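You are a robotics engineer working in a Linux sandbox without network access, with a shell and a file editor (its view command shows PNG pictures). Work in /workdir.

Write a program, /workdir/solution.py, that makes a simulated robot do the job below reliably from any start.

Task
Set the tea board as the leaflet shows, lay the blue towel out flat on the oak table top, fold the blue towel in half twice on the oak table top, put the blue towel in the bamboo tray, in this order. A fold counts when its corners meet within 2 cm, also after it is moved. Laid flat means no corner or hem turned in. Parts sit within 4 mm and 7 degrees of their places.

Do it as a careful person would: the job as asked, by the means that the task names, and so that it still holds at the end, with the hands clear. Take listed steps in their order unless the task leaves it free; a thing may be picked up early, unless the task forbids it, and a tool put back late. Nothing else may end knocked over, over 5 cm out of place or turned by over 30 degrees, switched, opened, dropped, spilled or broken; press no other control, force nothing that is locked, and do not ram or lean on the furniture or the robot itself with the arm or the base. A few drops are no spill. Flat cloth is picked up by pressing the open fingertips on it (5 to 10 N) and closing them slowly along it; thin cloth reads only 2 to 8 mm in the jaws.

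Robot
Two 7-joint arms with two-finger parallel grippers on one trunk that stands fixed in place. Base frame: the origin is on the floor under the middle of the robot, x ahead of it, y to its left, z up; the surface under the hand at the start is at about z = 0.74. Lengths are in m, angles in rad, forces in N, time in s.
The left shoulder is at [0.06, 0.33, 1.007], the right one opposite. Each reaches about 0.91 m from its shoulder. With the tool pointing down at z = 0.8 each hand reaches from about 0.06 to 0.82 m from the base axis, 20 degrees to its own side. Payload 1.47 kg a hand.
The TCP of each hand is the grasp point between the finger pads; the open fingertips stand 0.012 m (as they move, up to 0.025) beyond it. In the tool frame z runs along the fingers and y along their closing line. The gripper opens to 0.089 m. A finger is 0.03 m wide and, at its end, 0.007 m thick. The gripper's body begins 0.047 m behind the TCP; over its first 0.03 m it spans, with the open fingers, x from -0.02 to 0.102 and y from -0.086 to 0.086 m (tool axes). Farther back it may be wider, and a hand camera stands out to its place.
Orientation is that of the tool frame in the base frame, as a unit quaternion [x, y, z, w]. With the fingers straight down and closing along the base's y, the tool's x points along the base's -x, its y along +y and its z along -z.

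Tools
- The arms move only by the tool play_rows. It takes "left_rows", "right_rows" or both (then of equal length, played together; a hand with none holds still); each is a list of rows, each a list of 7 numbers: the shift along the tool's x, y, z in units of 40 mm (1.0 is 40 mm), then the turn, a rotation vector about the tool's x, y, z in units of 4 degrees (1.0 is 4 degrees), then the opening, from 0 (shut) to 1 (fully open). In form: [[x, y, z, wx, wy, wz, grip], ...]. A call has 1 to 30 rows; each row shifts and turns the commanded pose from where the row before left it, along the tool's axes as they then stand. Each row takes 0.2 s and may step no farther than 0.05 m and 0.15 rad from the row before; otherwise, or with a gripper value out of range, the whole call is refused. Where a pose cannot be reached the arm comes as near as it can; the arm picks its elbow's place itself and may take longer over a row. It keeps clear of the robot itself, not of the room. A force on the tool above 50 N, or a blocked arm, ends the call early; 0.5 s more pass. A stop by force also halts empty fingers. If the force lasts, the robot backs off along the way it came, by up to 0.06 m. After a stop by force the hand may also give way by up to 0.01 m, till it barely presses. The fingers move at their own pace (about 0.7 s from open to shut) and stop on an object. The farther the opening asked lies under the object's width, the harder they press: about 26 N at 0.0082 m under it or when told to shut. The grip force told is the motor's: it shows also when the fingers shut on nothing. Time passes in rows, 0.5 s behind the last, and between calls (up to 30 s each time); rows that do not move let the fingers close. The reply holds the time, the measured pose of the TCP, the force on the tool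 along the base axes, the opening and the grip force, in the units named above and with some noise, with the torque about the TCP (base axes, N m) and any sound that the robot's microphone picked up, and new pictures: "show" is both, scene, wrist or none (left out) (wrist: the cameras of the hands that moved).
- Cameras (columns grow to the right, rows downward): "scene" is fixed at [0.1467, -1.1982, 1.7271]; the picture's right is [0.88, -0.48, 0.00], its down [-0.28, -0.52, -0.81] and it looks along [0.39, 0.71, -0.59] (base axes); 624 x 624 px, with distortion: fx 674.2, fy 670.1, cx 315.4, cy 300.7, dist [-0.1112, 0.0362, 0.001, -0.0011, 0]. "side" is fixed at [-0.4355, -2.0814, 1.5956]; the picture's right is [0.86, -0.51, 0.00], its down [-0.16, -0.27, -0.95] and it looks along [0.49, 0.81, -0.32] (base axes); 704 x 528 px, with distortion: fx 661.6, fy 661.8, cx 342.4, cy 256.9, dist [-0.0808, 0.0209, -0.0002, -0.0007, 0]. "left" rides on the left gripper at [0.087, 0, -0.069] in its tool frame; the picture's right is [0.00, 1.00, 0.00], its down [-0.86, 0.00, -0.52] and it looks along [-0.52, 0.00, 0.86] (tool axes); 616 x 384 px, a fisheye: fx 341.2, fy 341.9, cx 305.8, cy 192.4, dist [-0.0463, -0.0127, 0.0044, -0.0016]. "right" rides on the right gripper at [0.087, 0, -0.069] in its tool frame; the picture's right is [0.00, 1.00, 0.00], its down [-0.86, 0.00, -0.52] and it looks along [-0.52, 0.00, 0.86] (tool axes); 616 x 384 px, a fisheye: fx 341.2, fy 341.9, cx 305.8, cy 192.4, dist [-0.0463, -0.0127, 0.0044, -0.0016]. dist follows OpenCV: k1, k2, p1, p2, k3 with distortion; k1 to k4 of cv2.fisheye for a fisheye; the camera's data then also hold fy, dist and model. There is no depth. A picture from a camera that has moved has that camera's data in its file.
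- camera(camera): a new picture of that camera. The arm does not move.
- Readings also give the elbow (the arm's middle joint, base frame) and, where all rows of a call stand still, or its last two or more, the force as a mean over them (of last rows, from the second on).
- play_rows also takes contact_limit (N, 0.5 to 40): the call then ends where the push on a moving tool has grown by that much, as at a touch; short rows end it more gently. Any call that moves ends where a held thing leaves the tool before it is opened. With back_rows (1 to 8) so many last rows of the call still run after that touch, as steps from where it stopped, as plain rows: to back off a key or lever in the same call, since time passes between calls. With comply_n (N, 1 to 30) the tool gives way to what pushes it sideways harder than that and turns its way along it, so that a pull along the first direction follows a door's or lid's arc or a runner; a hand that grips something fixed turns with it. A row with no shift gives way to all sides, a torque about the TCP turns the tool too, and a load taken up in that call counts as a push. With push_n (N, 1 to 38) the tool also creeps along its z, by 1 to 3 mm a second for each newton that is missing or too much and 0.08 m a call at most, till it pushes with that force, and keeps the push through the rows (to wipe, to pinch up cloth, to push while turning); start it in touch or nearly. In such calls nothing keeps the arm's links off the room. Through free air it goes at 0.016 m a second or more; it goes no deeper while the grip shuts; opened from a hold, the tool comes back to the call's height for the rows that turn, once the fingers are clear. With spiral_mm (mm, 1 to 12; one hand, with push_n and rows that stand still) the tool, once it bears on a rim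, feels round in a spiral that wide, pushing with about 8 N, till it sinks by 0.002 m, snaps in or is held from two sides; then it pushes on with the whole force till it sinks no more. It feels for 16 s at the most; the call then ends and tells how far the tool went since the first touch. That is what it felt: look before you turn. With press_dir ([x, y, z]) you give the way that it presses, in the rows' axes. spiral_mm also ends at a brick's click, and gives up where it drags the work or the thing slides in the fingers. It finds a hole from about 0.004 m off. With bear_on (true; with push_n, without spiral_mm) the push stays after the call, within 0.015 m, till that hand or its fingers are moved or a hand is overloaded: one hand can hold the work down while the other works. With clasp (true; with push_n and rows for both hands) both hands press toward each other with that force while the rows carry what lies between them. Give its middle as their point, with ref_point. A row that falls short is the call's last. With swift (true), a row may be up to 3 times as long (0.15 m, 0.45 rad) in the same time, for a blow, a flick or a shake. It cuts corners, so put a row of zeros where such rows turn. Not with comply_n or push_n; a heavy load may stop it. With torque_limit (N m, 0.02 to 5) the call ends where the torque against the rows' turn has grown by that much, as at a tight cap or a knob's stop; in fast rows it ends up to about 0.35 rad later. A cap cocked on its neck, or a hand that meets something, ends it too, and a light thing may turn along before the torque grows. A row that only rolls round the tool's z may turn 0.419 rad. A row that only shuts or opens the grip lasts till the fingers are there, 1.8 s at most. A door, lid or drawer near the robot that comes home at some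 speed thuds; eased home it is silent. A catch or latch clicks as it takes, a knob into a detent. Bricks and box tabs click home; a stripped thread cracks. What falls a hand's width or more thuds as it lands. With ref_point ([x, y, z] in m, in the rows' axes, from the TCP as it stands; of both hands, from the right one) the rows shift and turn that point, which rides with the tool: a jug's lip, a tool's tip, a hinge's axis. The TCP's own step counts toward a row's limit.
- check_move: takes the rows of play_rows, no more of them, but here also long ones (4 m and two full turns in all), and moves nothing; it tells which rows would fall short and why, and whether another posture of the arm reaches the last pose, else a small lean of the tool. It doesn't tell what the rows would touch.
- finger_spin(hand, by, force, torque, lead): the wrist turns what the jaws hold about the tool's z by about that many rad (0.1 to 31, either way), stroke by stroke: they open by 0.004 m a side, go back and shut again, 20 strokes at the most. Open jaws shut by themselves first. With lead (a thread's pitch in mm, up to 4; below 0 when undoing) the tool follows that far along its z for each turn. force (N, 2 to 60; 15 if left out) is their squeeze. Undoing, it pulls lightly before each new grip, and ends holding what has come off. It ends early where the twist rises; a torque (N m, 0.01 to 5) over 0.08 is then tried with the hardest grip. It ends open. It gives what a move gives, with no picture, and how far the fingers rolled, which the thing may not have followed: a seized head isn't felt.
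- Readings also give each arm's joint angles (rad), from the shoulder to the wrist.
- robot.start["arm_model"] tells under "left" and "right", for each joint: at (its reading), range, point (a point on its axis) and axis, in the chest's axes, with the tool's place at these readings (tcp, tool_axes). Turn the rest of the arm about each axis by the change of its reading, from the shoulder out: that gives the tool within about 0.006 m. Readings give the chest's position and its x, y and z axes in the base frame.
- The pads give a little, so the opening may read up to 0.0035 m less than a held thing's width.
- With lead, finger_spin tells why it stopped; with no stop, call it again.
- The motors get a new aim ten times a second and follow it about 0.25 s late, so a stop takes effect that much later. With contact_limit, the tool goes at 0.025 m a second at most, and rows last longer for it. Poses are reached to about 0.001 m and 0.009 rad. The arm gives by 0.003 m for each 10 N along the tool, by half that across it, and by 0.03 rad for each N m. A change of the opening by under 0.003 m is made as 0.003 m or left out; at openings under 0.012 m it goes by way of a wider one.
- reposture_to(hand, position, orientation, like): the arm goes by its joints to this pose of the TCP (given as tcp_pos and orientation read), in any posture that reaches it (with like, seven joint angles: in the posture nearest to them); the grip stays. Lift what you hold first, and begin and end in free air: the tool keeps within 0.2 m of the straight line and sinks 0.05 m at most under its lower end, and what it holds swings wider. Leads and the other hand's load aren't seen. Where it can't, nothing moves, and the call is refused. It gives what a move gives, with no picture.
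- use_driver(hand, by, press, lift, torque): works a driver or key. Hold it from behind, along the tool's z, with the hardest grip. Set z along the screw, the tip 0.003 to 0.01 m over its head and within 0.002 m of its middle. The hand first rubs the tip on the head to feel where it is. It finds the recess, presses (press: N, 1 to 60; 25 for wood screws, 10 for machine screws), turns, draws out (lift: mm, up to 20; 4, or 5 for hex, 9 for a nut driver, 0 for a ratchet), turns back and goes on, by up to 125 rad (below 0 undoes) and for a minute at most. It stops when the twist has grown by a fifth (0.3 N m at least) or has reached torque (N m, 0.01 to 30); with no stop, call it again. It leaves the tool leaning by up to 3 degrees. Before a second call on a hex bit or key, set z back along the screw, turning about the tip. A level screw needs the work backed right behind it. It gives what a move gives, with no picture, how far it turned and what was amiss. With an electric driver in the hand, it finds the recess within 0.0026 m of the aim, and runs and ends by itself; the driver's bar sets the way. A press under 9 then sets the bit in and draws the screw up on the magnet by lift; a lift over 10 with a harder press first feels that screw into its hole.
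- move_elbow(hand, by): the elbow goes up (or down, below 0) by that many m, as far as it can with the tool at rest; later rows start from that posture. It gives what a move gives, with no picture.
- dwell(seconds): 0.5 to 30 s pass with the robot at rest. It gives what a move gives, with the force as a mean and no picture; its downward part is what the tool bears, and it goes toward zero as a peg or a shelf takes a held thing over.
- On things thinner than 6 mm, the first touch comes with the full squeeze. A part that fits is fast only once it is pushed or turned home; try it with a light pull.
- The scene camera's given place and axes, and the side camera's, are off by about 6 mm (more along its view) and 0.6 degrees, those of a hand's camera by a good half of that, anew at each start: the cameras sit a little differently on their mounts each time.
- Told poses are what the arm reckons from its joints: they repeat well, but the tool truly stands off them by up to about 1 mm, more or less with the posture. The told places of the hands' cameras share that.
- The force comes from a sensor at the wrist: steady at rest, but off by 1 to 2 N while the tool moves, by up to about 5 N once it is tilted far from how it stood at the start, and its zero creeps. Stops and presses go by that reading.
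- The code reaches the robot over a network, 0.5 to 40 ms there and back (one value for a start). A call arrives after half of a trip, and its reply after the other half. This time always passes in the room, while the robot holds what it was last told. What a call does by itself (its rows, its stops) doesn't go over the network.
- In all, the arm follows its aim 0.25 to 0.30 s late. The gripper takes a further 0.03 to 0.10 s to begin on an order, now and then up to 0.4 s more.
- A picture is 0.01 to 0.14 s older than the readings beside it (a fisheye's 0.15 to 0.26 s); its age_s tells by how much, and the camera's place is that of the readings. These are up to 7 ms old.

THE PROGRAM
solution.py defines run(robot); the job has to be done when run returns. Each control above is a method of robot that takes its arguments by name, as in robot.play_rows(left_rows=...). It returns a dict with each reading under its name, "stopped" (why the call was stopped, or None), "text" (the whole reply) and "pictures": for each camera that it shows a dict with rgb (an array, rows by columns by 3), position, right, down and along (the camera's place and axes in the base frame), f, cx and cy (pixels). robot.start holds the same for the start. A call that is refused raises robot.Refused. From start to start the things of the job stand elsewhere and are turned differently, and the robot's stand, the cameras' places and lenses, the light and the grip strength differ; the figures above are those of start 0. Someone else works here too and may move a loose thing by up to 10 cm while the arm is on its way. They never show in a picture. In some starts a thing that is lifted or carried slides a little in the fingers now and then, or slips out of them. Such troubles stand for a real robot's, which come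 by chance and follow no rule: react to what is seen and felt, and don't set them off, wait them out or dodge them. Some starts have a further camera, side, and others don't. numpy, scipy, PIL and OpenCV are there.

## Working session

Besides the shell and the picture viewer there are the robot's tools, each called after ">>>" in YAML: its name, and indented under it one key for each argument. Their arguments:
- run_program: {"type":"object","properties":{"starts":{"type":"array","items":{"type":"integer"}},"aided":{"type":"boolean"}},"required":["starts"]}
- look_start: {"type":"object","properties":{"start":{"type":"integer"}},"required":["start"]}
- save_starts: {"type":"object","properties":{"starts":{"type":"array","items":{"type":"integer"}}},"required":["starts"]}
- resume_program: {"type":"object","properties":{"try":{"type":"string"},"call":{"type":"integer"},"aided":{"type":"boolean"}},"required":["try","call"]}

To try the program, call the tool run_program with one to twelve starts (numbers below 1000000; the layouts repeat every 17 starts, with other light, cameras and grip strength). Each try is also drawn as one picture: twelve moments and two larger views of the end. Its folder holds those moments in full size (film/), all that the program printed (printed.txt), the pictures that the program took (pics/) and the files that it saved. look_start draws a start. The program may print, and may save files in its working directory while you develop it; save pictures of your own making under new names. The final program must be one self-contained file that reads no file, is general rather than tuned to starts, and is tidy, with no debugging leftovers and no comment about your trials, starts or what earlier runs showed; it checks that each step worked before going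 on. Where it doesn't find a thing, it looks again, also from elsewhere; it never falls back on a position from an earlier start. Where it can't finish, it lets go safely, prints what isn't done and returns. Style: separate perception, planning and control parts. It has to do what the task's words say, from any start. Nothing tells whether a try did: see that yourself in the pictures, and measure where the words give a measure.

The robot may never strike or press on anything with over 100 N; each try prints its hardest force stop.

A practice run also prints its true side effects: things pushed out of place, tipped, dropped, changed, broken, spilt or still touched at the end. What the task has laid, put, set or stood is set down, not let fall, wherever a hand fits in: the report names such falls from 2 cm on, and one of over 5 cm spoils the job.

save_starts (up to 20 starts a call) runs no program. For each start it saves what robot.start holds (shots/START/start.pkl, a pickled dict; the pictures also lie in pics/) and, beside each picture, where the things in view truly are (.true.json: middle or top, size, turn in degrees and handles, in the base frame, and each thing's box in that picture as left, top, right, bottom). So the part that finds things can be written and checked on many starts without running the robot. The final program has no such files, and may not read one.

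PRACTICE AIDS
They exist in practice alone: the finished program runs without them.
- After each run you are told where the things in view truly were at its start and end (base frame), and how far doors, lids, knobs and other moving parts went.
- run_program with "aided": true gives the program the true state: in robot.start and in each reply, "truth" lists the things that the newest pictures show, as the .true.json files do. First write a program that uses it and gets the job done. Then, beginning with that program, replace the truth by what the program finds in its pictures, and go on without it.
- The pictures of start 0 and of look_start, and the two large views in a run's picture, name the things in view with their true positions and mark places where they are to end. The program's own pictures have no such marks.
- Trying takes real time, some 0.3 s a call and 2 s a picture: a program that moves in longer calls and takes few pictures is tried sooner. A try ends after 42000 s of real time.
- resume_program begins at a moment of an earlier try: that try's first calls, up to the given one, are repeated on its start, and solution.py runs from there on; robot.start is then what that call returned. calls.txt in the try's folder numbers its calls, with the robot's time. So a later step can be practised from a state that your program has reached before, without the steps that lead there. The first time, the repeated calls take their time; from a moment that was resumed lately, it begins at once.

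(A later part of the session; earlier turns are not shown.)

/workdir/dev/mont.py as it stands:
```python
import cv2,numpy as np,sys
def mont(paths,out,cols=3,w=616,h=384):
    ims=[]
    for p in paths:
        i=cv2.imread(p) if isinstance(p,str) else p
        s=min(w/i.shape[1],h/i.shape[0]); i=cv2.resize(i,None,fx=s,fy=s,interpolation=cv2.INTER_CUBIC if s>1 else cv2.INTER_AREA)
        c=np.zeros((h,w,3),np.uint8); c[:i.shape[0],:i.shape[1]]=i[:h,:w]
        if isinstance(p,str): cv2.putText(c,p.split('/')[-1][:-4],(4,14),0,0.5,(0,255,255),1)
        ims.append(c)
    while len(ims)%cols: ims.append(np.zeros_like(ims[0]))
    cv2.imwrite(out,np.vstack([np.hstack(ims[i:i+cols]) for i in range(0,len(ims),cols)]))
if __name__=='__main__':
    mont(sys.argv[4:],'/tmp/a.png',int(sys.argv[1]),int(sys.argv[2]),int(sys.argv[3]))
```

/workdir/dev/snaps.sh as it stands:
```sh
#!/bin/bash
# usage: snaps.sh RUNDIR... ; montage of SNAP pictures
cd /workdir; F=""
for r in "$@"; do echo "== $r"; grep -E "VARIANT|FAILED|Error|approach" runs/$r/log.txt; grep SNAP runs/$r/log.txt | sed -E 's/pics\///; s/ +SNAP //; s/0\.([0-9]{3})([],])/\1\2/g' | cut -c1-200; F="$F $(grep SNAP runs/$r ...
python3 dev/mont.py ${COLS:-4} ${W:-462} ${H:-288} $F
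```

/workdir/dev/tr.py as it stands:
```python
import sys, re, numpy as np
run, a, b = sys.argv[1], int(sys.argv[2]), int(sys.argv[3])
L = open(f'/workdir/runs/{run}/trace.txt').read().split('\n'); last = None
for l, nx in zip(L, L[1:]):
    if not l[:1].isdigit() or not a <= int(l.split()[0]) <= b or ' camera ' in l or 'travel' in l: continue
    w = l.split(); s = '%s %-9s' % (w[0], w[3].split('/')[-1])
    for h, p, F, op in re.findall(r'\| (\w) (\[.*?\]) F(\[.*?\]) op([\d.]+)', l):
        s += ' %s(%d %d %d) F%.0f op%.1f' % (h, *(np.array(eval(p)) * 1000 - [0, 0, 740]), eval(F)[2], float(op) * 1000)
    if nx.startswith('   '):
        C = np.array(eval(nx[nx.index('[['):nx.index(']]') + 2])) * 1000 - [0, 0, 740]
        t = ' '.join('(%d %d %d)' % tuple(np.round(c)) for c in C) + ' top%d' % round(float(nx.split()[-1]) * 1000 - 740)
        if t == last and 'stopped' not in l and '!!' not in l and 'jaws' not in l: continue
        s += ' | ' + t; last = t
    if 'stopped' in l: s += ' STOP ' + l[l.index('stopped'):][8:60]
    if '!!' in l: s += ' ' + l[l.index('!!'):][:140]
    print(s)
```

```bash
cd /workdir; COLS=3 W=616 H=384 dev/snaps.sh 027_start167; grep -E "LOOK|PLAN|real" runs/027_start167/log.txt | cut -c1-220; python3 dev/tr.py 027_start167 20 40 | cut -c1-220
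```

```text
== 027_start167
VARIANT ([(0.018, 0.062), (0.075, 0.05)], 0.006, 0.2)
pinched 254_left.png 0.0125 open 0.44 top 0.765  d01 271 d12 4 d23 272 d30 10 d02 275 d13 268 [[384, 188, 741], [384, -083, 741], [384, -087, 742], [379, 185, 749]]
hung 256_left.png 0.0125 open 0.09 top 0.919  d01 49 d12 13 d23 85 d30 30 d02 60 d13 74 [[308, 011, 0.77], [311, -036, 783], [305, -046, 788], [317, 038, 0.78]]
laid 258_left.png 0.0125 open 0.26 top 0.770  d01 19 d12 9 d23 55 d30 66 d02 12 d13 52 [[298, 0.06, 743], [315, 065, 749], [307, 067, 746], [342, 109, 741]]
onrim 260_left.png 0.0125 open 0.26 top 0.787  d01 18 d12 9 d23 54 d30 65 d02 11 d13 52 [[305, 134, 743], [321, 0.14, 747], [313, 142, 744], [346, 185, 741]]
released 263_left.png 0.0305 open 0.23 top 0.783  d01 18 d12 8 d23 53 d30 65 d02 13 d13 51 [[305, 133, 743], [321, 0.14, 749], [314, 142, 746], [346, 184, 741]]
look 266_right.png 0.0887 open 0.23 top 0.783  d01 18 d12 8 d23 53 d30 65 d02 13 d13 51 [[305, 133, 743], [321, 0.14, 749], [314, 142, 746], [346, 184, 741]]
over 269_left.png 0.0605 open 0.23 top 0.783  d01 18 d12 8 d23 53 d30 65 d02 13 d13 51 [[305, 133, 743], [321, 0.14, 749], [314, 142, 746], [346, 184, 741]]
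shut 273_left.png 0.0027 open 0.23 top 0.782  d01 18 d12 8 d23 54 d30 65 d02 11 d13 52 [[305, 133, 743], [321, 139, 747], [314, 0.14, 744], [346, 184, 741]]
in 275_left.png 0.0027 open 0.26 top 0.776  d01 15 d12 4 d23 20 d30 14 d02 11 d13 22 [[307, 278, 757], [321, 277, 753], [317, 275, 753], [302, 286, 746]]
done 278_left.png 0.03 open 0.28 top 0.763  d01 15 d12 5 d23 19 d30 15 d02 10 d13 22 [[307, 279, 758], [321, 278, 753], [316, 277, 754], [302, 287, 746]]
look 281_right.png 0.0887 open 0.28 top 0.763  d01 15 d12 5 d23 19 d30 15 d02 10 d13 22 [[307, 279, 758], [321, 278, 753], [316, 277, 754], [302, 287, 746]]
LOOK call 2 t 359 real 7 area 0.50 whole 1 open 0 flat 0 sides [301 155 291 136] gaps [5 6 5 0] rag 5 | open 0.49 top 0.763  d01 296 d12 7 d23 296 d30 11 d02 302 d13 290 [[0.373, 0.197, 0.741], [0.373, -0.099, 0.741], [0
PLAN left {'left': np.float64(3.170192543403047)} -0.028158701882535553 Lay(middle=array([0.3806, 0.1337]), way=np.float64(1.571237514725615), length=0.1475, lean=0.6, merit=np.float64(0.029987369174319774), held=0.021, 
LOOK call 24 t 396 real 377 area 0.25 whole 1 open 0 flat 0 sides [156 142 155 137] gaps [ 2 18  2  6] rag 14 | open 0.23 top 0.783  d01 18 d12 8 d23 53 d30 65 d02 13 d13 51 [[0.305, 0.133, 0.743], [0.321, 0.14, 0.749], 
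LOOK call 38 t 418 real 537 area 0.28 whole 1 open 0 flat 0 sides [156 163 151 149] gaps [ 5  6 13  1] rag 10 | open 0.28 top 0.763  d01 15 d12 5 d23 19 d30 15 d02 10 d13 22 [[0.307, 0.279, 0.758], [0.321, 0.278, 0.753],
real 539.4501976966858
20 jaws      l(380 276 51) F-0 op30.5 | (305 133 3) (321 140 9) (314 142 6) (346 184 1) top44
21 let_go    l(380 311 121) F0 op30.5 | (305 133 3) (321 140 9) (314 142 6) (346 184 1) top43
30 jaws      l(380 276 50) F-0 op2.7 | (305 133 3) (321 139 7) (314 140 4) (346 184 1) top42
32 carry     l(379 427 42) F-0 op2.7 | (307 278 17) (321 277 13) (317 275 13) (302 286 6) top36
34 jaws      l(379 427 42) F-0 op30.0 | (307 278 17) (321 278 13) (316 276 13) (302 286 6) top23
35 let_go    l(379 462 113) F-0 op30.0 | (307 279 18) (321 278 13) (316 277 14) (302 287 6) top23
```

View /tmp/a.png

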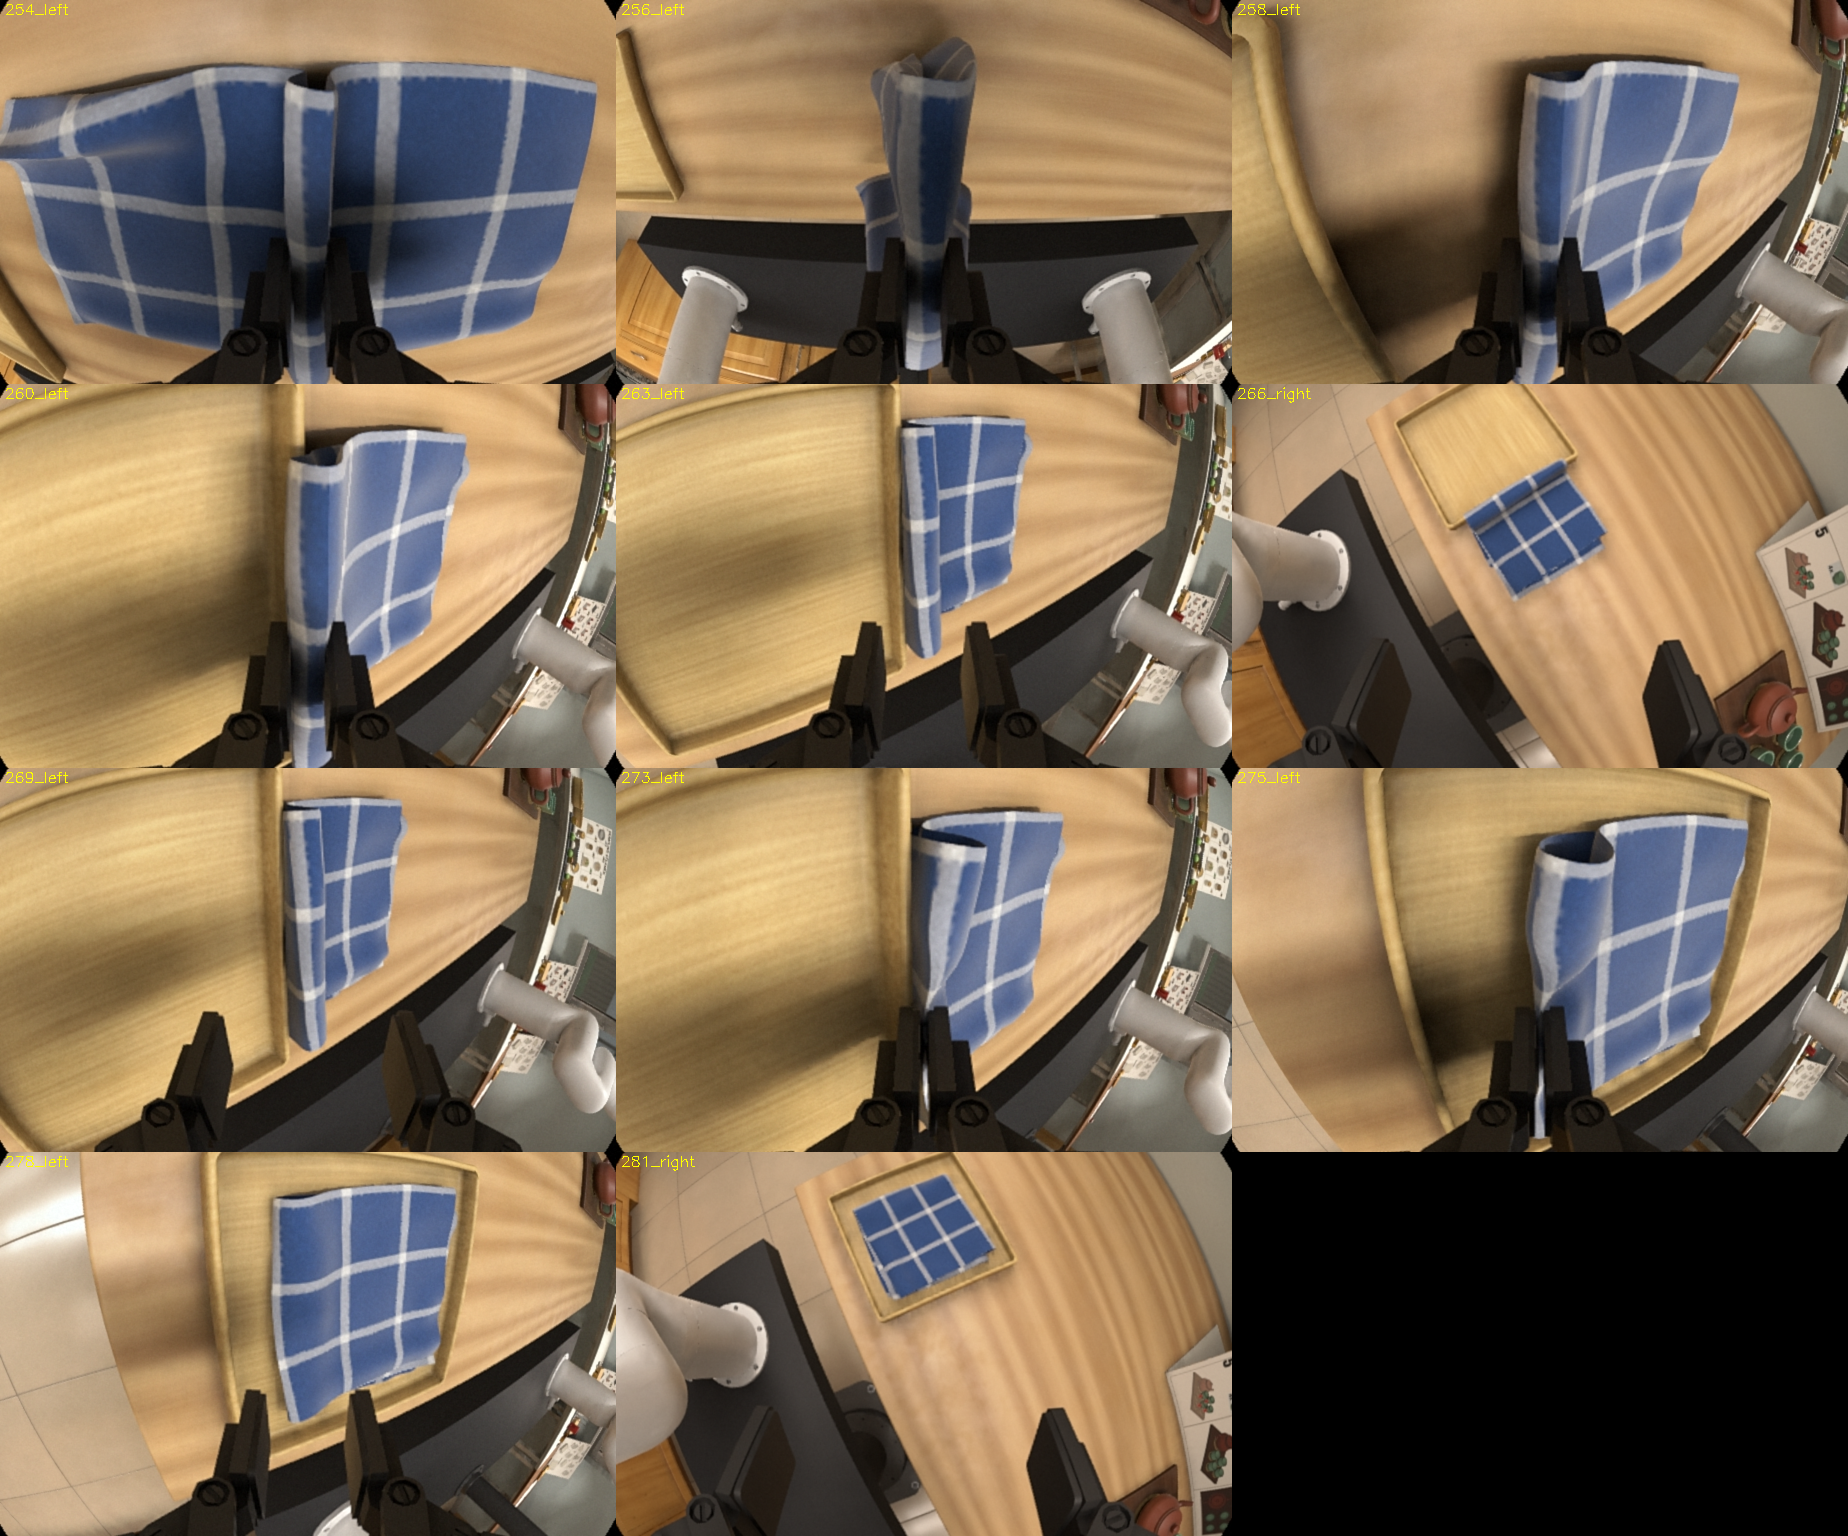

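```bash
cd /workdir; for r in 025 026 027; do echo == $r; grep -E "^[0-9]+ t=" runs/${r}_start167/trace.txt | sed -n 3,14p | sed -E 's/ M\[.*//' | cut -c1-200; done; cat dev/tr.py
```

```text
== 025
4 t=364.2 real=40 g/pinch/touch_down  | l [0.4955, 0.0457, 0.7885] F[-0.2, -0.2, -0.2] op0.0625
5 t=365.8 real=60 g/pinch/touch_down  | l [0.4937, 0.0468, 0.7641] F[0.0, 0.0, 0.1] op0.0625
6 t=367.7 real=84 trial/g/pinch  | l [0.4955, 0.0454, 0.763] F[0.6, 0.2, 6.6] op0.0607
7 t=377.1 real=225 g/pinch/jaws  | l [0.4955, 0.0455, 0.7672] F[-0.2, 0.1, 6.4] op0.0065
9 t=378.1 real=241 _run_code/trial/jaws  | l [0.4942, 0.0462, 0.7676] F[0.3, -0.5, 2.4] op0.0245
10 t=379.2 real=250 _run_module_as_main/_run_code/trial  | l [0.4938, 0.0466, 0.8063] F[-0.1, -0.4, -0.5] op0.0245
11 t=380.8 real=253 _run_module_as_main/_run_code/trial  | l [0.4367, 0.0446, 0.8083] F[-0.3, -0.2, -0.2] op0.0495
13 t=382.3 real=261 _run_module_as_main/_run_code/trial  | l [0.4367, 0.0446, 0.77] F[-0.8, -0.2, -0.2] op0.0495
14 t=390.2 real=404 _run_code/trial/jaws  | l [0.4367, 0.0445, 0.7704] F[-0.9, -0.1, 2.1] op0.0040
16 t=393.7 real=472 g/hang/carry  | l [0.4005, -0.0188, 0.9196] F[-0.4, -0.1, -0.3] op0.0040
18 t=397.5 real=543 _run_code/trial/carry  | l [0.4014, 0.1835, 0.7773] F[-1.1, -0.3, 2.7] op0.0040
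20 t=399.2 real=568 _run_code/trial/jaws  | l [0.4008, 0.1832, 0.7767] F[-0.3, -0.1, -0.3] op0.0405
== 026
4 t=364.1 real=23 g/pinch/touch_down  | l [0.4943, 0.0452, 0.7873] F[-0.4, -0.2, 0.1] op0.0625
5 t=365.7 real=36 g/pinch/touch_down  | l [0.4945, 0.0461, 0.7649] F[-0.3, 0.0, -0.2] op0.0625
6 t=367.6 real=55 trial/g/pinch  | l [0.4961, 0.0445, 0.7631] F[0.2, 0.2, 6.8] op0.0607
7 t=376.4 real=181 g/pinch/jaws  | l [0.4959, 0.046, 0.767] F[-0.8, 0.4, 6.9] op0.0055
8 t=377.4 real=192 _run_code/trial/jaws  | l [0.4953, 0.046, 0.7676] F[0.0, -0.7, 2.3] op0.0248
9 t=378.3 real=201 _run_module_as_main/_run_code/trial  | l [0.4938, 0.0466, 0.8067] F[-1.0, 0.0, -0.4] op0.0248
10 t=380.1 real=206 _run_module_as_main/_run_code/trial  | l [0.4292, 0.044, 0.8067] F[-0.4, 0.0, -0.2] op0.0500
11 t=381.5 real=209 _run_module_as_main/_run_code/trial  | l [0.4295, 0.0439, 0.7724] F[-0.1, -0.2, -0.1] op0.0500
12 t=385.2 real=245 _run_code/trial/jaws  | l [0.4288, 0.0443, 0.7728] F[-0.8, 0.0, 0.3] op0.0035
14 t=388.7 real=295 g/hang/carry  | l [0.4006, -0.0189, 0.9229] F[-0.5, -0.4, -0.3] op0.0035
15 t=389.7 real=307 _run_code/trial/carry  | l [0.4063, -0.0187, 0.934] F[-0.6, 0.1, -0.2] op0.0035
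17 t=393.7 real=369 _run_code/trial/carry  | l [0.4006, 0.2011, 0.7742] F[-0.7, -0.2, 0.1] op0.0035
== 027
4 t=363.9 real=22 g/pinch/touch_down  | l [0.4949, 0.0458, 0.7877] F[-0.9, -0.4, 0.1] op0.0625
5 t=365.4 real=33 g/pinch/touch_down  | l [0.4932, 0.0457, 0.7646] F[-0.4, -0.1, 0.0] op0.0625
6 t=367.4 real=54 trial/g/pinch  | l [0.4956, 0.0445, 0.763] F[0.3, -0.1, 6.1] op0.0607
7 t=371.4 real=120 g/pinch/jaws  | l [0.4955, 0.0449, 0.7673] F[-0.9, 0.0, 7.9] op0.0120
8 t=372.4 real=136 trial/shift_grip/jaws  | l [0.4941, 0.0453, 0.7676] F[0.1, -0.9, 2.2] op0.0248
9 t=373.3 real=148 _run_code/trial/shift_grip  | l [0.493, 0.0456, 0.8063] F[-0.7, -0.2, 0.2] op0.0248
10 t=374.7 real=153 _run_code/trial/shift_grip  | l [0.4423, 0.045, 0.8081] F[-0.5, -0.2, -0.1] op0.0500
11 t=376.1 real=161 _run_code/trial/shift_grip  | l [0.44, 0.0444, 0.7684] F[-0.1, -0.3, -0.1] op0.0500
12 t=379.3 real=207 trial/shift_grip/jaws  | l [0.4404, 0.0447, 0.7691] F[-0.6, -0.4, -0.1] op0.0125
14 t=383.0 real=259 g/hang/carry  | l [0.3864, -0.0154, 0.9252] F[-0.6, -0.3, -0.3] op0.0125
16 t=387.0 real=309 g/lay_down/carry  | l [0.3802, 0.2016, 0.7746] F[-0.6, -0.4, -0.1] op0.0125
18 t=389.1 real=336 _run_code/trial/carry  | l [0.3803, 0.2763, 0.7911] F[-0.6, -0.2, -0.2] op0.0125
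import sys, re, numpy as np
run, a, b = sys.argv[1], int(sys.argv[2]), int(sys.argv[3])
L = open(f'/workdir/runs/{run}/trace.txt').read().split('\n'); last = None
for l, nx in zip(L, L[1:]):
    if not l[:1].isdigit() or not a <= int(l.split()[0]) <= b or ' camera ' in l or 'travel' in l: continue
    w = l.split(); s = '%s %-9s' % (w[0], w[3].split('/')[-1])
    for h, p, F, op in re.findall(r'\| (\w) (\[.*?\]) F(\[.*?\]) op([\d.]+)', l):
        s += ' %s(%d %d %d) F%.0f op%.1f' % (h, *(np.array(eval(p)) * 1000 - [0, 0, 740]), eval(F)[2], float(op) * 1000)
    if nx.startswith('   '):
        C = np.array(eval(nx[nx.index('[['):nx.index(']]') + 2])) * 1000 - [0, 0, 740]
        t = ' '.join('(%d %d %d)' % tuple(np.round(c)) for c in C) + ' top%d' % round(float(nx.split()[-1]) * 1000 - 740)
        if t == last and 'stopped' not in l and '!!' not in l and 'jaws' not in l: continue
        s += ' | ' + t; last = t
    if 'stopped' in l: s += ' STOP ' + l[l.index('stopped'):][8:60]
    if '!!' in l: s += ' ' + l[l.index('!!'):][:140]
    print(s)
```

```bash
cd /workdir; COLS=3 W=616 H=384 dev/snaps.sh 025_start167 026_start167 | head -40; F=$(for r in 025_start167 026_start167; do grep SNAP runs/$r/log.txt | grep -E "pre|over|pinched|hung |laid " | head -5 | awk -v r=$r '{print "runs/"r"/"$3}'; done); python3 dev/mont.py 3 616 384 $F
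```

```text
== 025_start167
VARIANT ('prehover', [0.018, 0.08], [0.062, 0.05])
pre 249_left.png 0.0065 open 0.43 top 0.769  d01 276 d12 6 d23 277 d30 11 d02 282 d13 271 [[399, 185, 741], [396, -091, 741], [396, -097, 741], [394, 0.18, 749]]
over 253_left.png 0.0495 open 0.46 top 0.771  d01 288 d12 6 d23 290 d30 10 d02 294 d13 284 [[395, 191, 741], [391, -097, 741], [0.39, -103, 741], [0.39, 187, 749]]
pinched 256_left.png 0.004 open 0.40 top 0.783  d01 250 d12 3 d23 250 d30 9 d02 253 d13 247 [[389, 0.17, 741], [386, -0.08, 741], [386, -083, 742], [385, 167, 749]]
hung 258_left.png 0.004 open 0.07 top 0.926  d01 4 d12 11 d23 20 d30 20 d02 9 d13 24 [[359, -023, 764], [359, -027, 763], [0.35, -021, 766], [358, -003, 766]]
laid 261_left.png 0.004 open 0.23 top 0.788  d01 7 d12 4 d23 34 d30 28 d02 11 d13 31 [[356, 061, 741], [349, 0.06, 743], [345, 059, 743], [365, 087, 741]]
released 264_left.png 0.04 open 0.26 top 0.759  d01 7 d12 5 d23 33 d30 28 d02 12 d13 32 [[356, 0.06, 741], [349, 059, 743], [344, 061, 742], [365, 087, 741]]
== 026_start167
VARIANT (0.088, 0.009, 0.25, 0.047, 0.02)
pinched 254_left.png 0.0035 open 0.44 top 0.777  d01 278 d12 4 d23 278 d30 10 d02 282 d13 274 [[386, 184, 741], [0.39, -094, 741], [389, -098, 742], [382, 0.18, 749]]
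hung 257_left.png 0.0035 open 0.07 top 0.930  d01 14 d12 16 d23 29 d30 17 d02 17 d13 30 [[328, -013, 779], [333, -026, 777], [0.32, -026, 787], [329, 002, 786]]
laid 259_left.png 0.0035 open 0.24 top 0.779  d01 6 d12 10 d23 16 d30 17 d02 8 d13 23 [[342, 059, 746], [343, 053, 747], [334, 058, 745], [334, 073, 741]]
released 262_left.png 0.0295 open 0.26 top 0.777  d01 6 d12 11 d23 16 d30 17 d02 9 d13 23 [[342, 059, 745], [343, 053, 747], [333, 058, 745], [334, 073, 741]]
over 267_left.png 0.0585 open 0.26 top 0.777  d01 6 d12 11 d23 16 d30 17 d02 9 d13 23 [[342, 059, 745], [343, 053, 747], [333, 058, 745], [334, 073, 741]]
shut 272_left.png 0.0088 open 0.21 top 0.783  d01 6 d12 8 d23 16 d30 17 d02 6 d13 22 [[332, 067, 745], [332, 061, 746], [326, 067, 746], [326, 082, 741]]
hung2 274_left.png 0.0045 open 0.09 top 0.892  d01 11 d12 52 d23 48 d30 21 d02 50 d13 32 [[318, 219, 741], [321, 208, 742], [288, 217, 781], [314, 239, 747]]
laid2 276_left.png 0.0045 open 0.25 top 0.776  d01 4 d12 50 d23 44 d30 13 d02 53 d13 13 [[308, 267, 753], [305, 268, 755], [0.27, 303, 762], [301, 276, 746]]
done 280_left.png 0.0305 open 0.27 top 0.775  d01 4 d12 51 d23 45 d30 13 d02 55 d13 13 [[308, 267, 753], [305, 268, 755], [269, 304, 762], [301, 276, 746]]
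```

View /tmp/a.png

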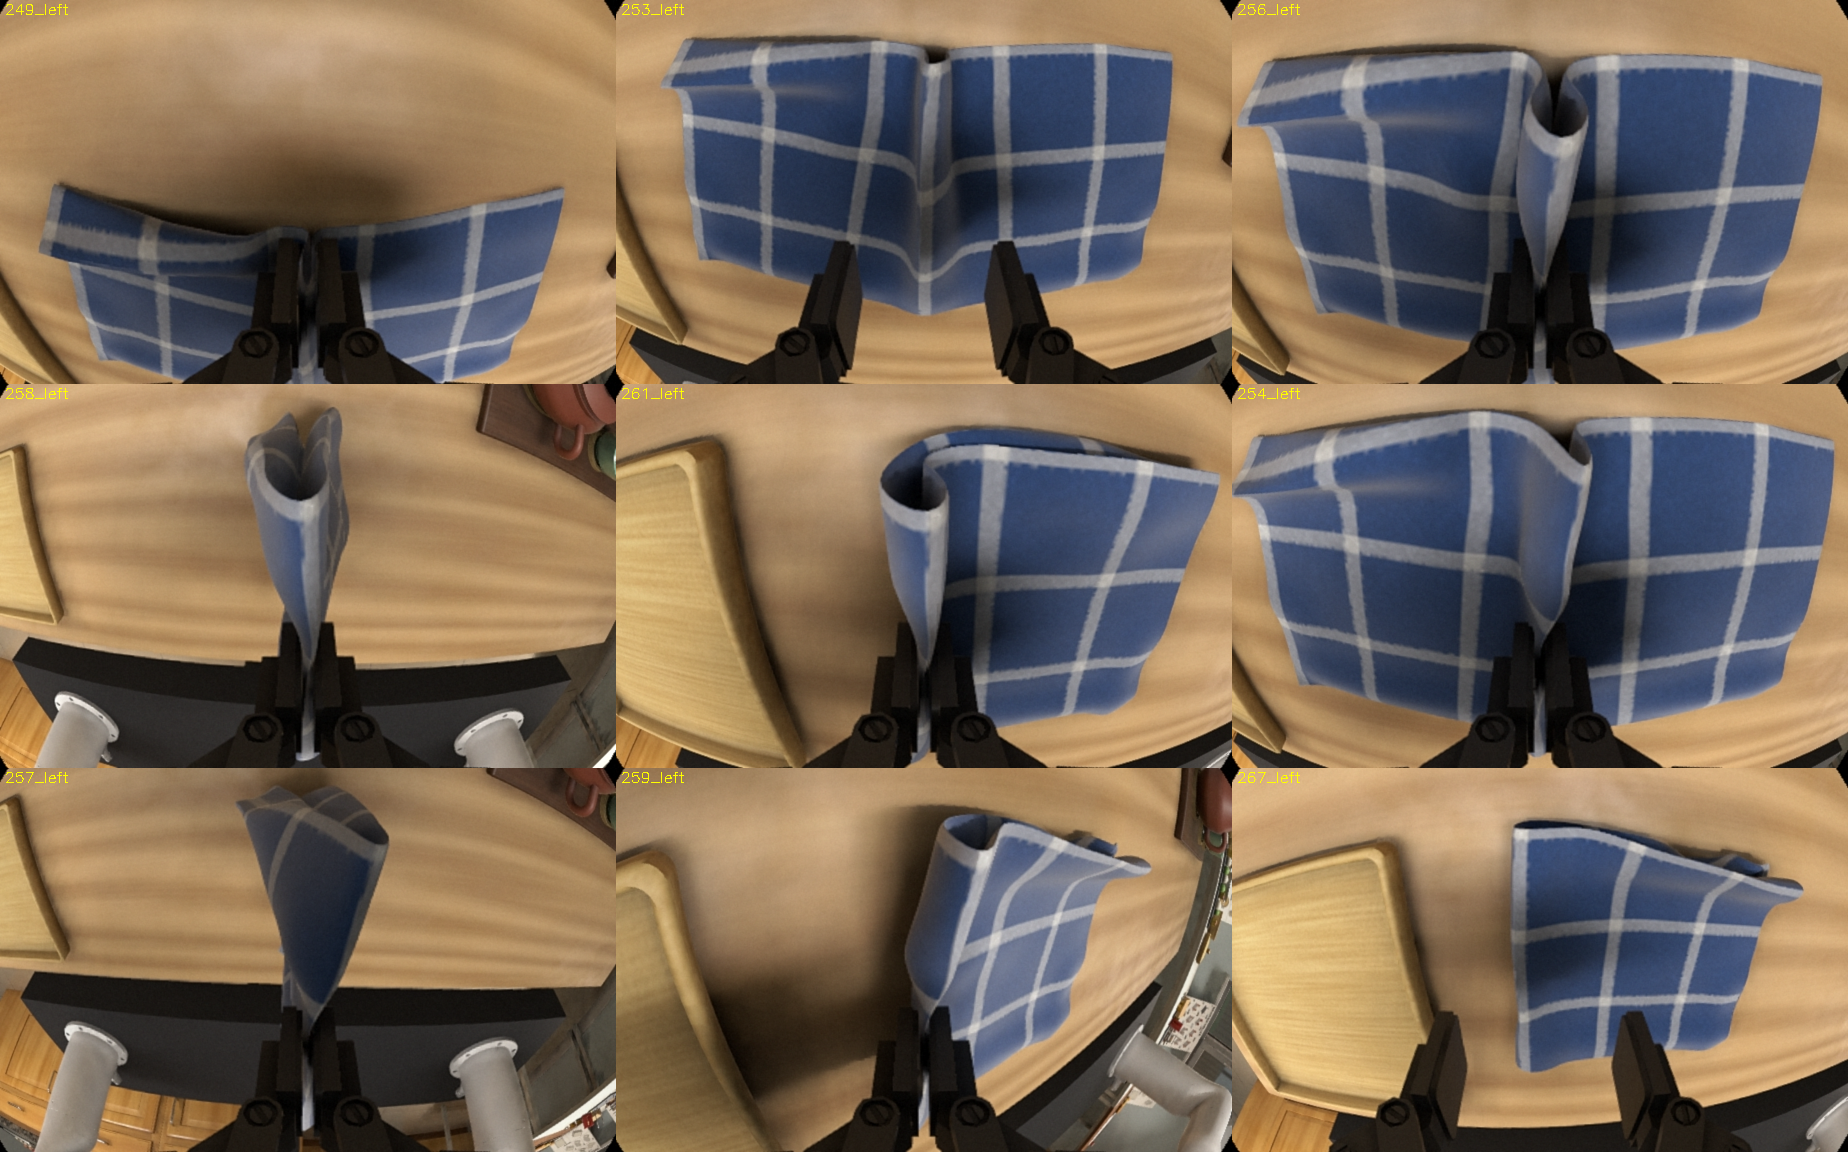

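```bash
cd /workdir
cat parts/70_tea.py; cat runs/021_start379/log.txt | cut -c1-220 | head -60
```

```text
# ---------------------------------------------------------------- the job: the tea set

class TeaSet:
    """As the leaflet shows: the teapot in the big ring, with its spout to the left when seen
    from it toward the cups; then the infuser in it, the lid on that, and a cup in each small ring."""

    HAND = "right"
    LOOKOUTS = ((0.41, 0.02), (0.41, -0.36), (0.3, -0.2), (0.33, 0.1), (0.48, -0.52), (0.55, -0.15))
    FOOT_OVER_BOARD = {POT: 0.0, INFUSER: 0.028, LID: 0.059, CUP: 0.0}
    SEATED = 0.0025         # a part that stops higher than this over its seat has landed on an edge
    TRIES = 6

    def __init__(self, station):
        self.station, self.arms = station, station.arms
        self.board = None
        self.loose, self.placed = [], []
        self.towel = np.zeros((0, 3))

    def run(self):
        for hand in SHOULDER:
            self.arms.reposture(hand, self.station.home(hand))
        self.survey(self.calibrate())
        for kind in (POT, INFUSER, LID):
            self.set_part(kind, POT_SEAT)
        for seat in sorted(CUP_SEATS, key=lambda seat: -self.board.point(seat)[0]):
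            self.set_part(CUP, seat)

    # -- finding things

    def lookout(self, index):
        place = at(self.LOOKOUTS[index], self.station.z)
        pose = looking_at(place, 0.43, allowed_yaw(self.HAND, place, 0.0), 0.42)
        return self.station.look_from(self.HAND, pose, MAX_OPENING)

    def find_board(self):
        views = []
        for index in range(len(self.LOOKOUTS)):
            views.append(self.lookout(index))
            found = [find_board(view, self.station.z, MAP_LOW, MAP_HIGH) for view in views[-2:] if index > 0]
            if any(found):
                self.board = max(filter(None, found), key=lambda board: board.quality)
                return views
        raise Unfinished("the tea board was not found")

    def calibrate(self):
        """Looks at the board from all round, to learn how the camera sits on the hand.
        Returns the views from the lookouts."""
        for _ in range(3):
            far = self.find_board()
            middle = self.board.point((0, 0))
            stands = ((allowed_yaw(self.HAND, middle, 0.0), 0.27, 0.0), (-1.57, 0.24, 0.3), (-3.14, 0.3, 0.6), (-4.6, 0.24, 0.1))
            near = [self.station.look_from(self.HAND, looking_at(middle, distance, yaw, tilt), ceiling=0.12)
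                    for yaw, distance, tilt in stands]
            mount, board = calibrate(near + far[-2:], self.board)
            if all(fit_board([view], board).quality > 0.55 for view in near):
                self.station.mounts[self.HAND], self.board = mount, board
                for view in far:
                    view.remount(mount)
                return far
        raise Unfinished("the tea board could not be measured")

    def survey(self, views=()):
        """Finds the loose parts afresh, from more places as long as some are missing."""
        views, self.loose = list(views), []
        for index in range(len(self.LOOKOUTS)):
            if index >= len(views):
                views.append(self.lookout(index))
                self.follow_board(views[index])
            self.station.table.add(views[index], self.station.z)
            self.station.table.add_under(board_points(self.board))
            self.note_parts(views[index])
            if index > 0 and not any(self.missing(kind) for kind in self.FOOT_OVER_BOARD):
                break
        self.towel = towel_points(views, self.station.z)
        self.station.table.add_under(np.vstack([self.towel] + [body_points(thing) for thing in self.loose]))
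        for pot in (thing for thing in self.loose if thing.kind is POT):
            pot.spout, _ = find_spout(views, pot.foot)

    def missing(self, kind, among=None):
        among = self.loose + self.placed if among is None else among
        return (4 if kind is CUP else 1) - sum(thing.kind is kind for thing in among)

    def note_parts(self, view):
        """Adds what the view shows to the loose parts; of two at one place, the clearer is kept."""
        surface = ndimage.binary_dilation(self.station.table.surface(), np.ones((9, 9)))
        things = list(self.loose)
        for kind in (kind for kind in self.FOOT_OVER_BOARD if self.missing(kind, self.placed)):
            for thing in find_parts(view, kind, self.station.z, MAP_LOW, MAP_HIGH, 6):
                if self.over_board(thing.foot):
                    top = view.slide_to(thing.foot + kind.height * UP, self.station.z + BOARD_TOP + kind.height)
                    thing = fit_part(view, kind, top - kind.height * UP)
                if surface[map_cells(thing.foot)]:
                    thing.quality += 0.3 * (kind is POT) - 0.3 * norm(thing.foot[:2] - view.place[:2])
                    things.append(thing)
        self.loose = []
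        for thing in sorted(things, key=lambda thing: -thing.quality):
            apart = all(norm((thing.foot - other.foot)[:2]) > 0.6 * (thing.kind.radius + other.kind.radius)
                        for other in self.loose + self.placed)
            if apart and self.missing(thing.kind):
                self.loose.append(thing)

    def over_board(self, place):
        return bool(np.all(abs(turned(place[:2] - self.board.middle[:2], -self.board.yaw)) < BOARD_SIZE / 2))

    def free_rings(self, but=None):
        """The rings that nothing hides, leaving out the one at the place but."""
        hidden = [thing.foot for thing in self.placed] + ([] if but is None else [but])
        return [ring for ring in RINGS if all(norm((self.board.point(ring[0]) - h)[:2]) > 0.02 for h in hidden)]

    def follow_board(self, view, but=None):
        """Measures the board anew, and tells if it has been moved; what stands on it has gone along."""
        rings = self.free_rings(but)
        here = fit_board([view], self.board, rings)
        found = here if here.quality > 0.45 else find_board(view, self.station.z, MAP_LOW, MAP_HIGH, rings)
        if found is None or (found is not here and found.quality < here.quality + 0.2):
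            return False
        found.yaw = self.board.yaw + wrap(found.yaw - self.board.yaw, math.pi)
        shift = max(norm(found.point(seat) - self.board.point(seat)) for seat, _, _ in RINGS)
        print("   board", round(shift * 1000, 1), round(found.quality, 2))
        if norm(view.place - found.middle) > 0.3 and shift < 0.012:
            return False
        for thing in self.placed:
            local = turned(thing.foot[:2] - self.board.middle[:2], -self.board.yaw)
            thing.foot = at(found.point(local), thing.foot[2])
            thing.spout += found.yaw - self.board.yaw
        self.board = found
        return shift > 0.005

    def clutter(self, but=None):
        things = [body_points(thing) for thing in self.loose + self.placed if thing is not but]
        return np.vstack(things + [board_points(self.board), self.towel, self.station.table.backdrop(self.station.z)])

    def seat_of(self, kind, local):
        if kind in (INFUSER, LID):
            return at(self.placed[-1].foot, self.board.point(local)[2] + self.FOOT_OVER_BOARD[kind])
        return self.board.point(local)

    def hover(self, thing, yaw):
        back = 0.04 * heading(yaw) if thing.kind is POT else np.zeros(2)
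        pose = Pose(thing.foot + at(-back, thing.kind.height + 0.06), yaw)
        return self.station.look_from(self.HAND, pose, approach_opening(thing.kind), ceiling=0.15)

    def refind(self, thing, view, least=0.45):
        """Measures a part anew, if it is still near where it was."""
        found = fit_part(view, thing.kind, thing.foot)
        if found.quality < least:
            near = find_parts(view, thing.kind, thing.foot[2], thing.foot[:2] - 0.12, thing.foot[:2] + 0.12)
            others = [other for other in self.loose + self.placed if other is not thing and other.kind is thing.kind]
            near = [t for t in near if all(norm((t.foot - other.foot)[:2]) > 0.025 for other in others)]
            found = min(near, key=lambda t: norm(t.foot - thing.foot), default=None)
        thing.quality = found.quality if found else 0.0
        if found:
            thing.foot = found.foot
        return found is not None

    def measure_pot(self, pot):
        """Tells the spout from the handle, from the side."""
        for _ in range(3):
            low, high = yaw_range(self.HAND, pot.foot)
            yaws = [yaw for yaw in wrap(pot.spout) + math.pi * np.arange(-2.5, 2) if low <= yaw <= high]
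            yaw = min(yaws, key=lambda yaw: abs(yaw - self.arms.pose(self.HAND).yaw))
            view = self.station.look_from(self.HAND, looking_at(pot.foot + 0.04 * UP, 0.22, yaw, -0.15), ceiling=0.15)
            if not self.refind(pot, view):
                return False
            pot.spout, margin = find_spout([view], pot.foot)
            if margin > 0.08 and abs(wrap(pot.spout - yaw - math.pi / 2, math.pi)) < 0.7:
                return True
        return False

    # -- moving them

    def set_part(self, kind, local):
        for _ in range(self.TRIES):
            things = [thing for thing in self.loose if thing.kind is kind]
            if things:
                thing = min(things, key=lambda thing: norm(thing.foot - self.board.point(local)))
                if self.take_and_set(thing, local):
                    self.loose.remove(thing)
                    self.placed.append(thing)
                    return
                if thing.quality > 0:
                    continue
            self.survey()
        raise Unfinished(f"the {kind.name} is not in its place")

    def take_and_set(self, thing, local):
        """One try. If it fails, thing.quality tells whether the thing's place is still known."""
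        kind = thing.kind
        if kind is POT and not self.measure_pot(thing):
            return False
        take, put = plan_grip(self.HAND, thing, self.seat_of(kind, local), self.board.yaw + math.pi / 2,
                              self.clutter(but=thing), self.arms.pose(self.HAND).yaw)
        before = thing.foot
        if not self.refind(thing, self.hover(thing, take)) or norm(thing.foot - before) > 0.012:
            return False
        if not self.grip(thing, take):
            return False
        origin, gap = thing.foot, self.deliver(thing, local, put)
        if gap is None and self.holds(kind) and self.carry(thing, origin, take):
            self.lower(holding(kind, origin, take))
        self.let_go(kind)
        thing.quality = 0.0
        return gap is not None and self.is_seated(thing, local, sure=gap < self.SEATED)

    def grip(self, thing, yaw):
        kind = thing.kind
        pose = holding(kind, thing.foot, yaw)
        over = pose.shifted(UP * (kind.height - kind.grip_height + 0.004))
        if self.arms.go(self.HAND, over.at_height(self.arms.pose(self.HAND).p[2]), over, rest=1, speed=0.15):
            self.arms.go(self.HAND, pose, speed=0.025, contact_limit=7)
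        if norm(self.arms.pose(self.HAND).p - pose.p) < 0.004:
            self.arms.jaws({self.HAND: max(0.0, kind.grip_width - 0.012)})
            if self.holds(kind):
                return True
        self.let_go(kind)
        return False

    def holds(self, kind):
        return abs(self.arms.opening(self.HAND) - kind.grip_width + 0.001) < 0.005

    def deliver(self, thing, local, yaw):
        """Carries a held part to its seat, also if that has moved, and lowers it there.
        Returns how far above the seat it stopped, or None."""
        kind, start = thing.kind, self.arms.pose(self.HAND)
        spout_offset, in_hand = thing.spout - start.yaw, start.p[2] - thing.foot[2]
        for _ in range(3):
            if kind is POT:
                yaw += wrap(self.board.yaw + math.pi / 2 - spout_offset - yaw)
            if not self.carry(thing, self.seat_of(kind, local), yaw):
                return None
            view = self.station.view(self.HAND)
            foot = self.arms.pose(self.HAND).p - in_hand * UP
            if self.follow_board(view, but=foot):
                continue
            seen = fit_part(view, kind, foot, (0.0005, 0.0005, 0.01), (0.01, 0.004, 0.002))
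            slid = foot[2] - seen.foot[2] if seen.quality > 0.6 else 0.0
            print("   in hand", np.round((seen.foot - foot) * 1000, 1), round(seen.quality, 2))
            thing.foot, thing.spout = self.seat_of(kind, local), yaw + spout_offset
            fingers_on_pot = 0.008 if kind is INFUSER else 0.0
            gap = self.feel_into_seat(Pose(thing.foot + (in_hand + max(slid * (slid > 0.006), fingers_on_pot)) * UP, yaw))
            return gap if self.holds(kind) else None
        return None

    def carry(self, thing, seat, yaw):
        """Brings a held part to just over a seat; False if it did not get there."""
        kind, start = thing.kind, self.arms.pose(self.HAND)
        clutter, in_hand = self.clutter(but=thing), holding(kind, np.zeros(3), yaw).p
        radius = 0.08 if kind is POT else max(kind.radius, kind.grip_width / 2 + 0.013) + 0.007
        end = seat + {INFUSER: 0.044, LID: 0.016}.get(kind, 0.014) * UP
        way = plan_carry(start.p - in_hand, end, radius, clutter, self.station.table.surface())
        lengths = np.cumsum([1e-6] + [norm((b - a)[:2]) + 1e-6 for a, b in zip(way, way[1:])])
        poses = [holding(kind, foot, start.yaw + share * (yaw - start.yaw))
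                 for foot, share in zip(way, (lengths - lengths[0]) / (lengths[-1] - lengths[0]))]
        poses = keep_clear(poses, kind.grip_width, clutter) + [holding(kind, end, yaw)]
        arrived = self.arms.go(self.HAND, *poses, speed=0.16, rest=2)
        thing.foot = self.arms.pose(self.HAND).p - in_hand
        return arrived and self.holds(kind)

    def lower(self, goal, over=0.01):
        """Lowers the hand until its load touches; returns how far above the goal that was."""
        here = self.arms.pose(self.HAND)
        over = goal.at_height(max(here.p[2] - 0.002, goal.p[2] + over))
        self.arms.go(self.HAND, here.at_height(over.p[2]), over, rest=1, speed=0.05)
        self.arms.go(self.HAND, goal.shifted(-0.005 * UP), speed=0.015, contact_limit=3)
        print("   lower: ended", np.round((self.arms.pose(self.HAND).p - goal.p) * 1000, 1))
        return self.arms.pose(self.HAND).p[2] - goal.p[2]

    def feel_into_seat(self, goal):
        """Lowers a part; if it lands on an edge, tries a little to each side."""
        tries = [(self.lower(goal), goal)]
        for side in spokes(4):
            if tries[-1][0] < self.SEATED:
                break
            beside = goal.shifted(at(0.0016 * side, 0.0))
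            tries.append((self.lower(beside, tries[-1][0] + 0.002), beside))
        gap, best = min(tries, key=lambda tried: tried[0])
        return gap if best is tries[-1][1] else self.lower(best, tries[-1][0] + 0.002)

    def let_go(self, kind):
        self.arms.jaws({self.HAND: approach_opening(kind)})
        here = self.arms.pose(self.HAND)
        self.arms.go(self.HAND, here.shifted(UP * (kind.height - kind.grip_height + 0.01)), speed=0.1)

    def is_seated(self, thing, local, sure):
        """Looks at a part that was set down; unless it was felt to sit, the picture has to be clear."""
        view = self.hover(thing, self.arms.pose(self.HAND).yaw)
        self.follow_board(view, but=thing.foot)
        seat = self.seat_of(thing.kind, local)
        if not self.refind(thing, view, 0.25 if sure else 0.45):
            return False
        print("   seated:", thing.kind.name, np.round((thing.foot - seat) * 1000, 1), round(thing.quality, 2))
        miss = norm((thing.foot - seat)[:2])
        return miss < 0.004 if sure else miss < 0.002 and thing.quality > 0.8

   board 151.3 0.72
   board 1.6 0.51
   in hand [0. 0. 0.] 0.0
   lower: ended [ 4.1 -0.2 18.3]
   lower: ended [ 0.5 -0.3 18.2]
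   lower: ended [-0.3 -0.2 19.6]
   lower: ended [ 0.2  0.3 20. ]
   lower: ended [ 1.1  0.1 18.2]
   lower: ended [-1.  -0.6 18.5]
   board 0.9 0.7
   seated: teapot [2.  0.2 0. ] 0.48
   board 2.0 0.8
   board 1.8 0.82
   board 3.1 0.94
   board 1.8 0.89
   board 0.9 0.86
   board 1.4 0.78
   board 2.8 0.83
   board 3.3 0.93
   board 3.0 0.89
   board 1.5 0.86
   board 1.8 0.79
   board 1.8 0.82
   board 3.0 0.91
   board 3.1 0.89
   board 0.4 0.85
   board 0.7 0.78
   board 1.5 0.82
   board 3.2 0.91
   board 3.1 0.9
   board 0.3 0.85
   board 0.6 0.78
   board 2.0 0.82
   board 3.2 0.92
   board 3.7 0.89
   board 1.4 0.86

FAILED Unfinished('the teapot is not in its place')
real 697.850016117096
```

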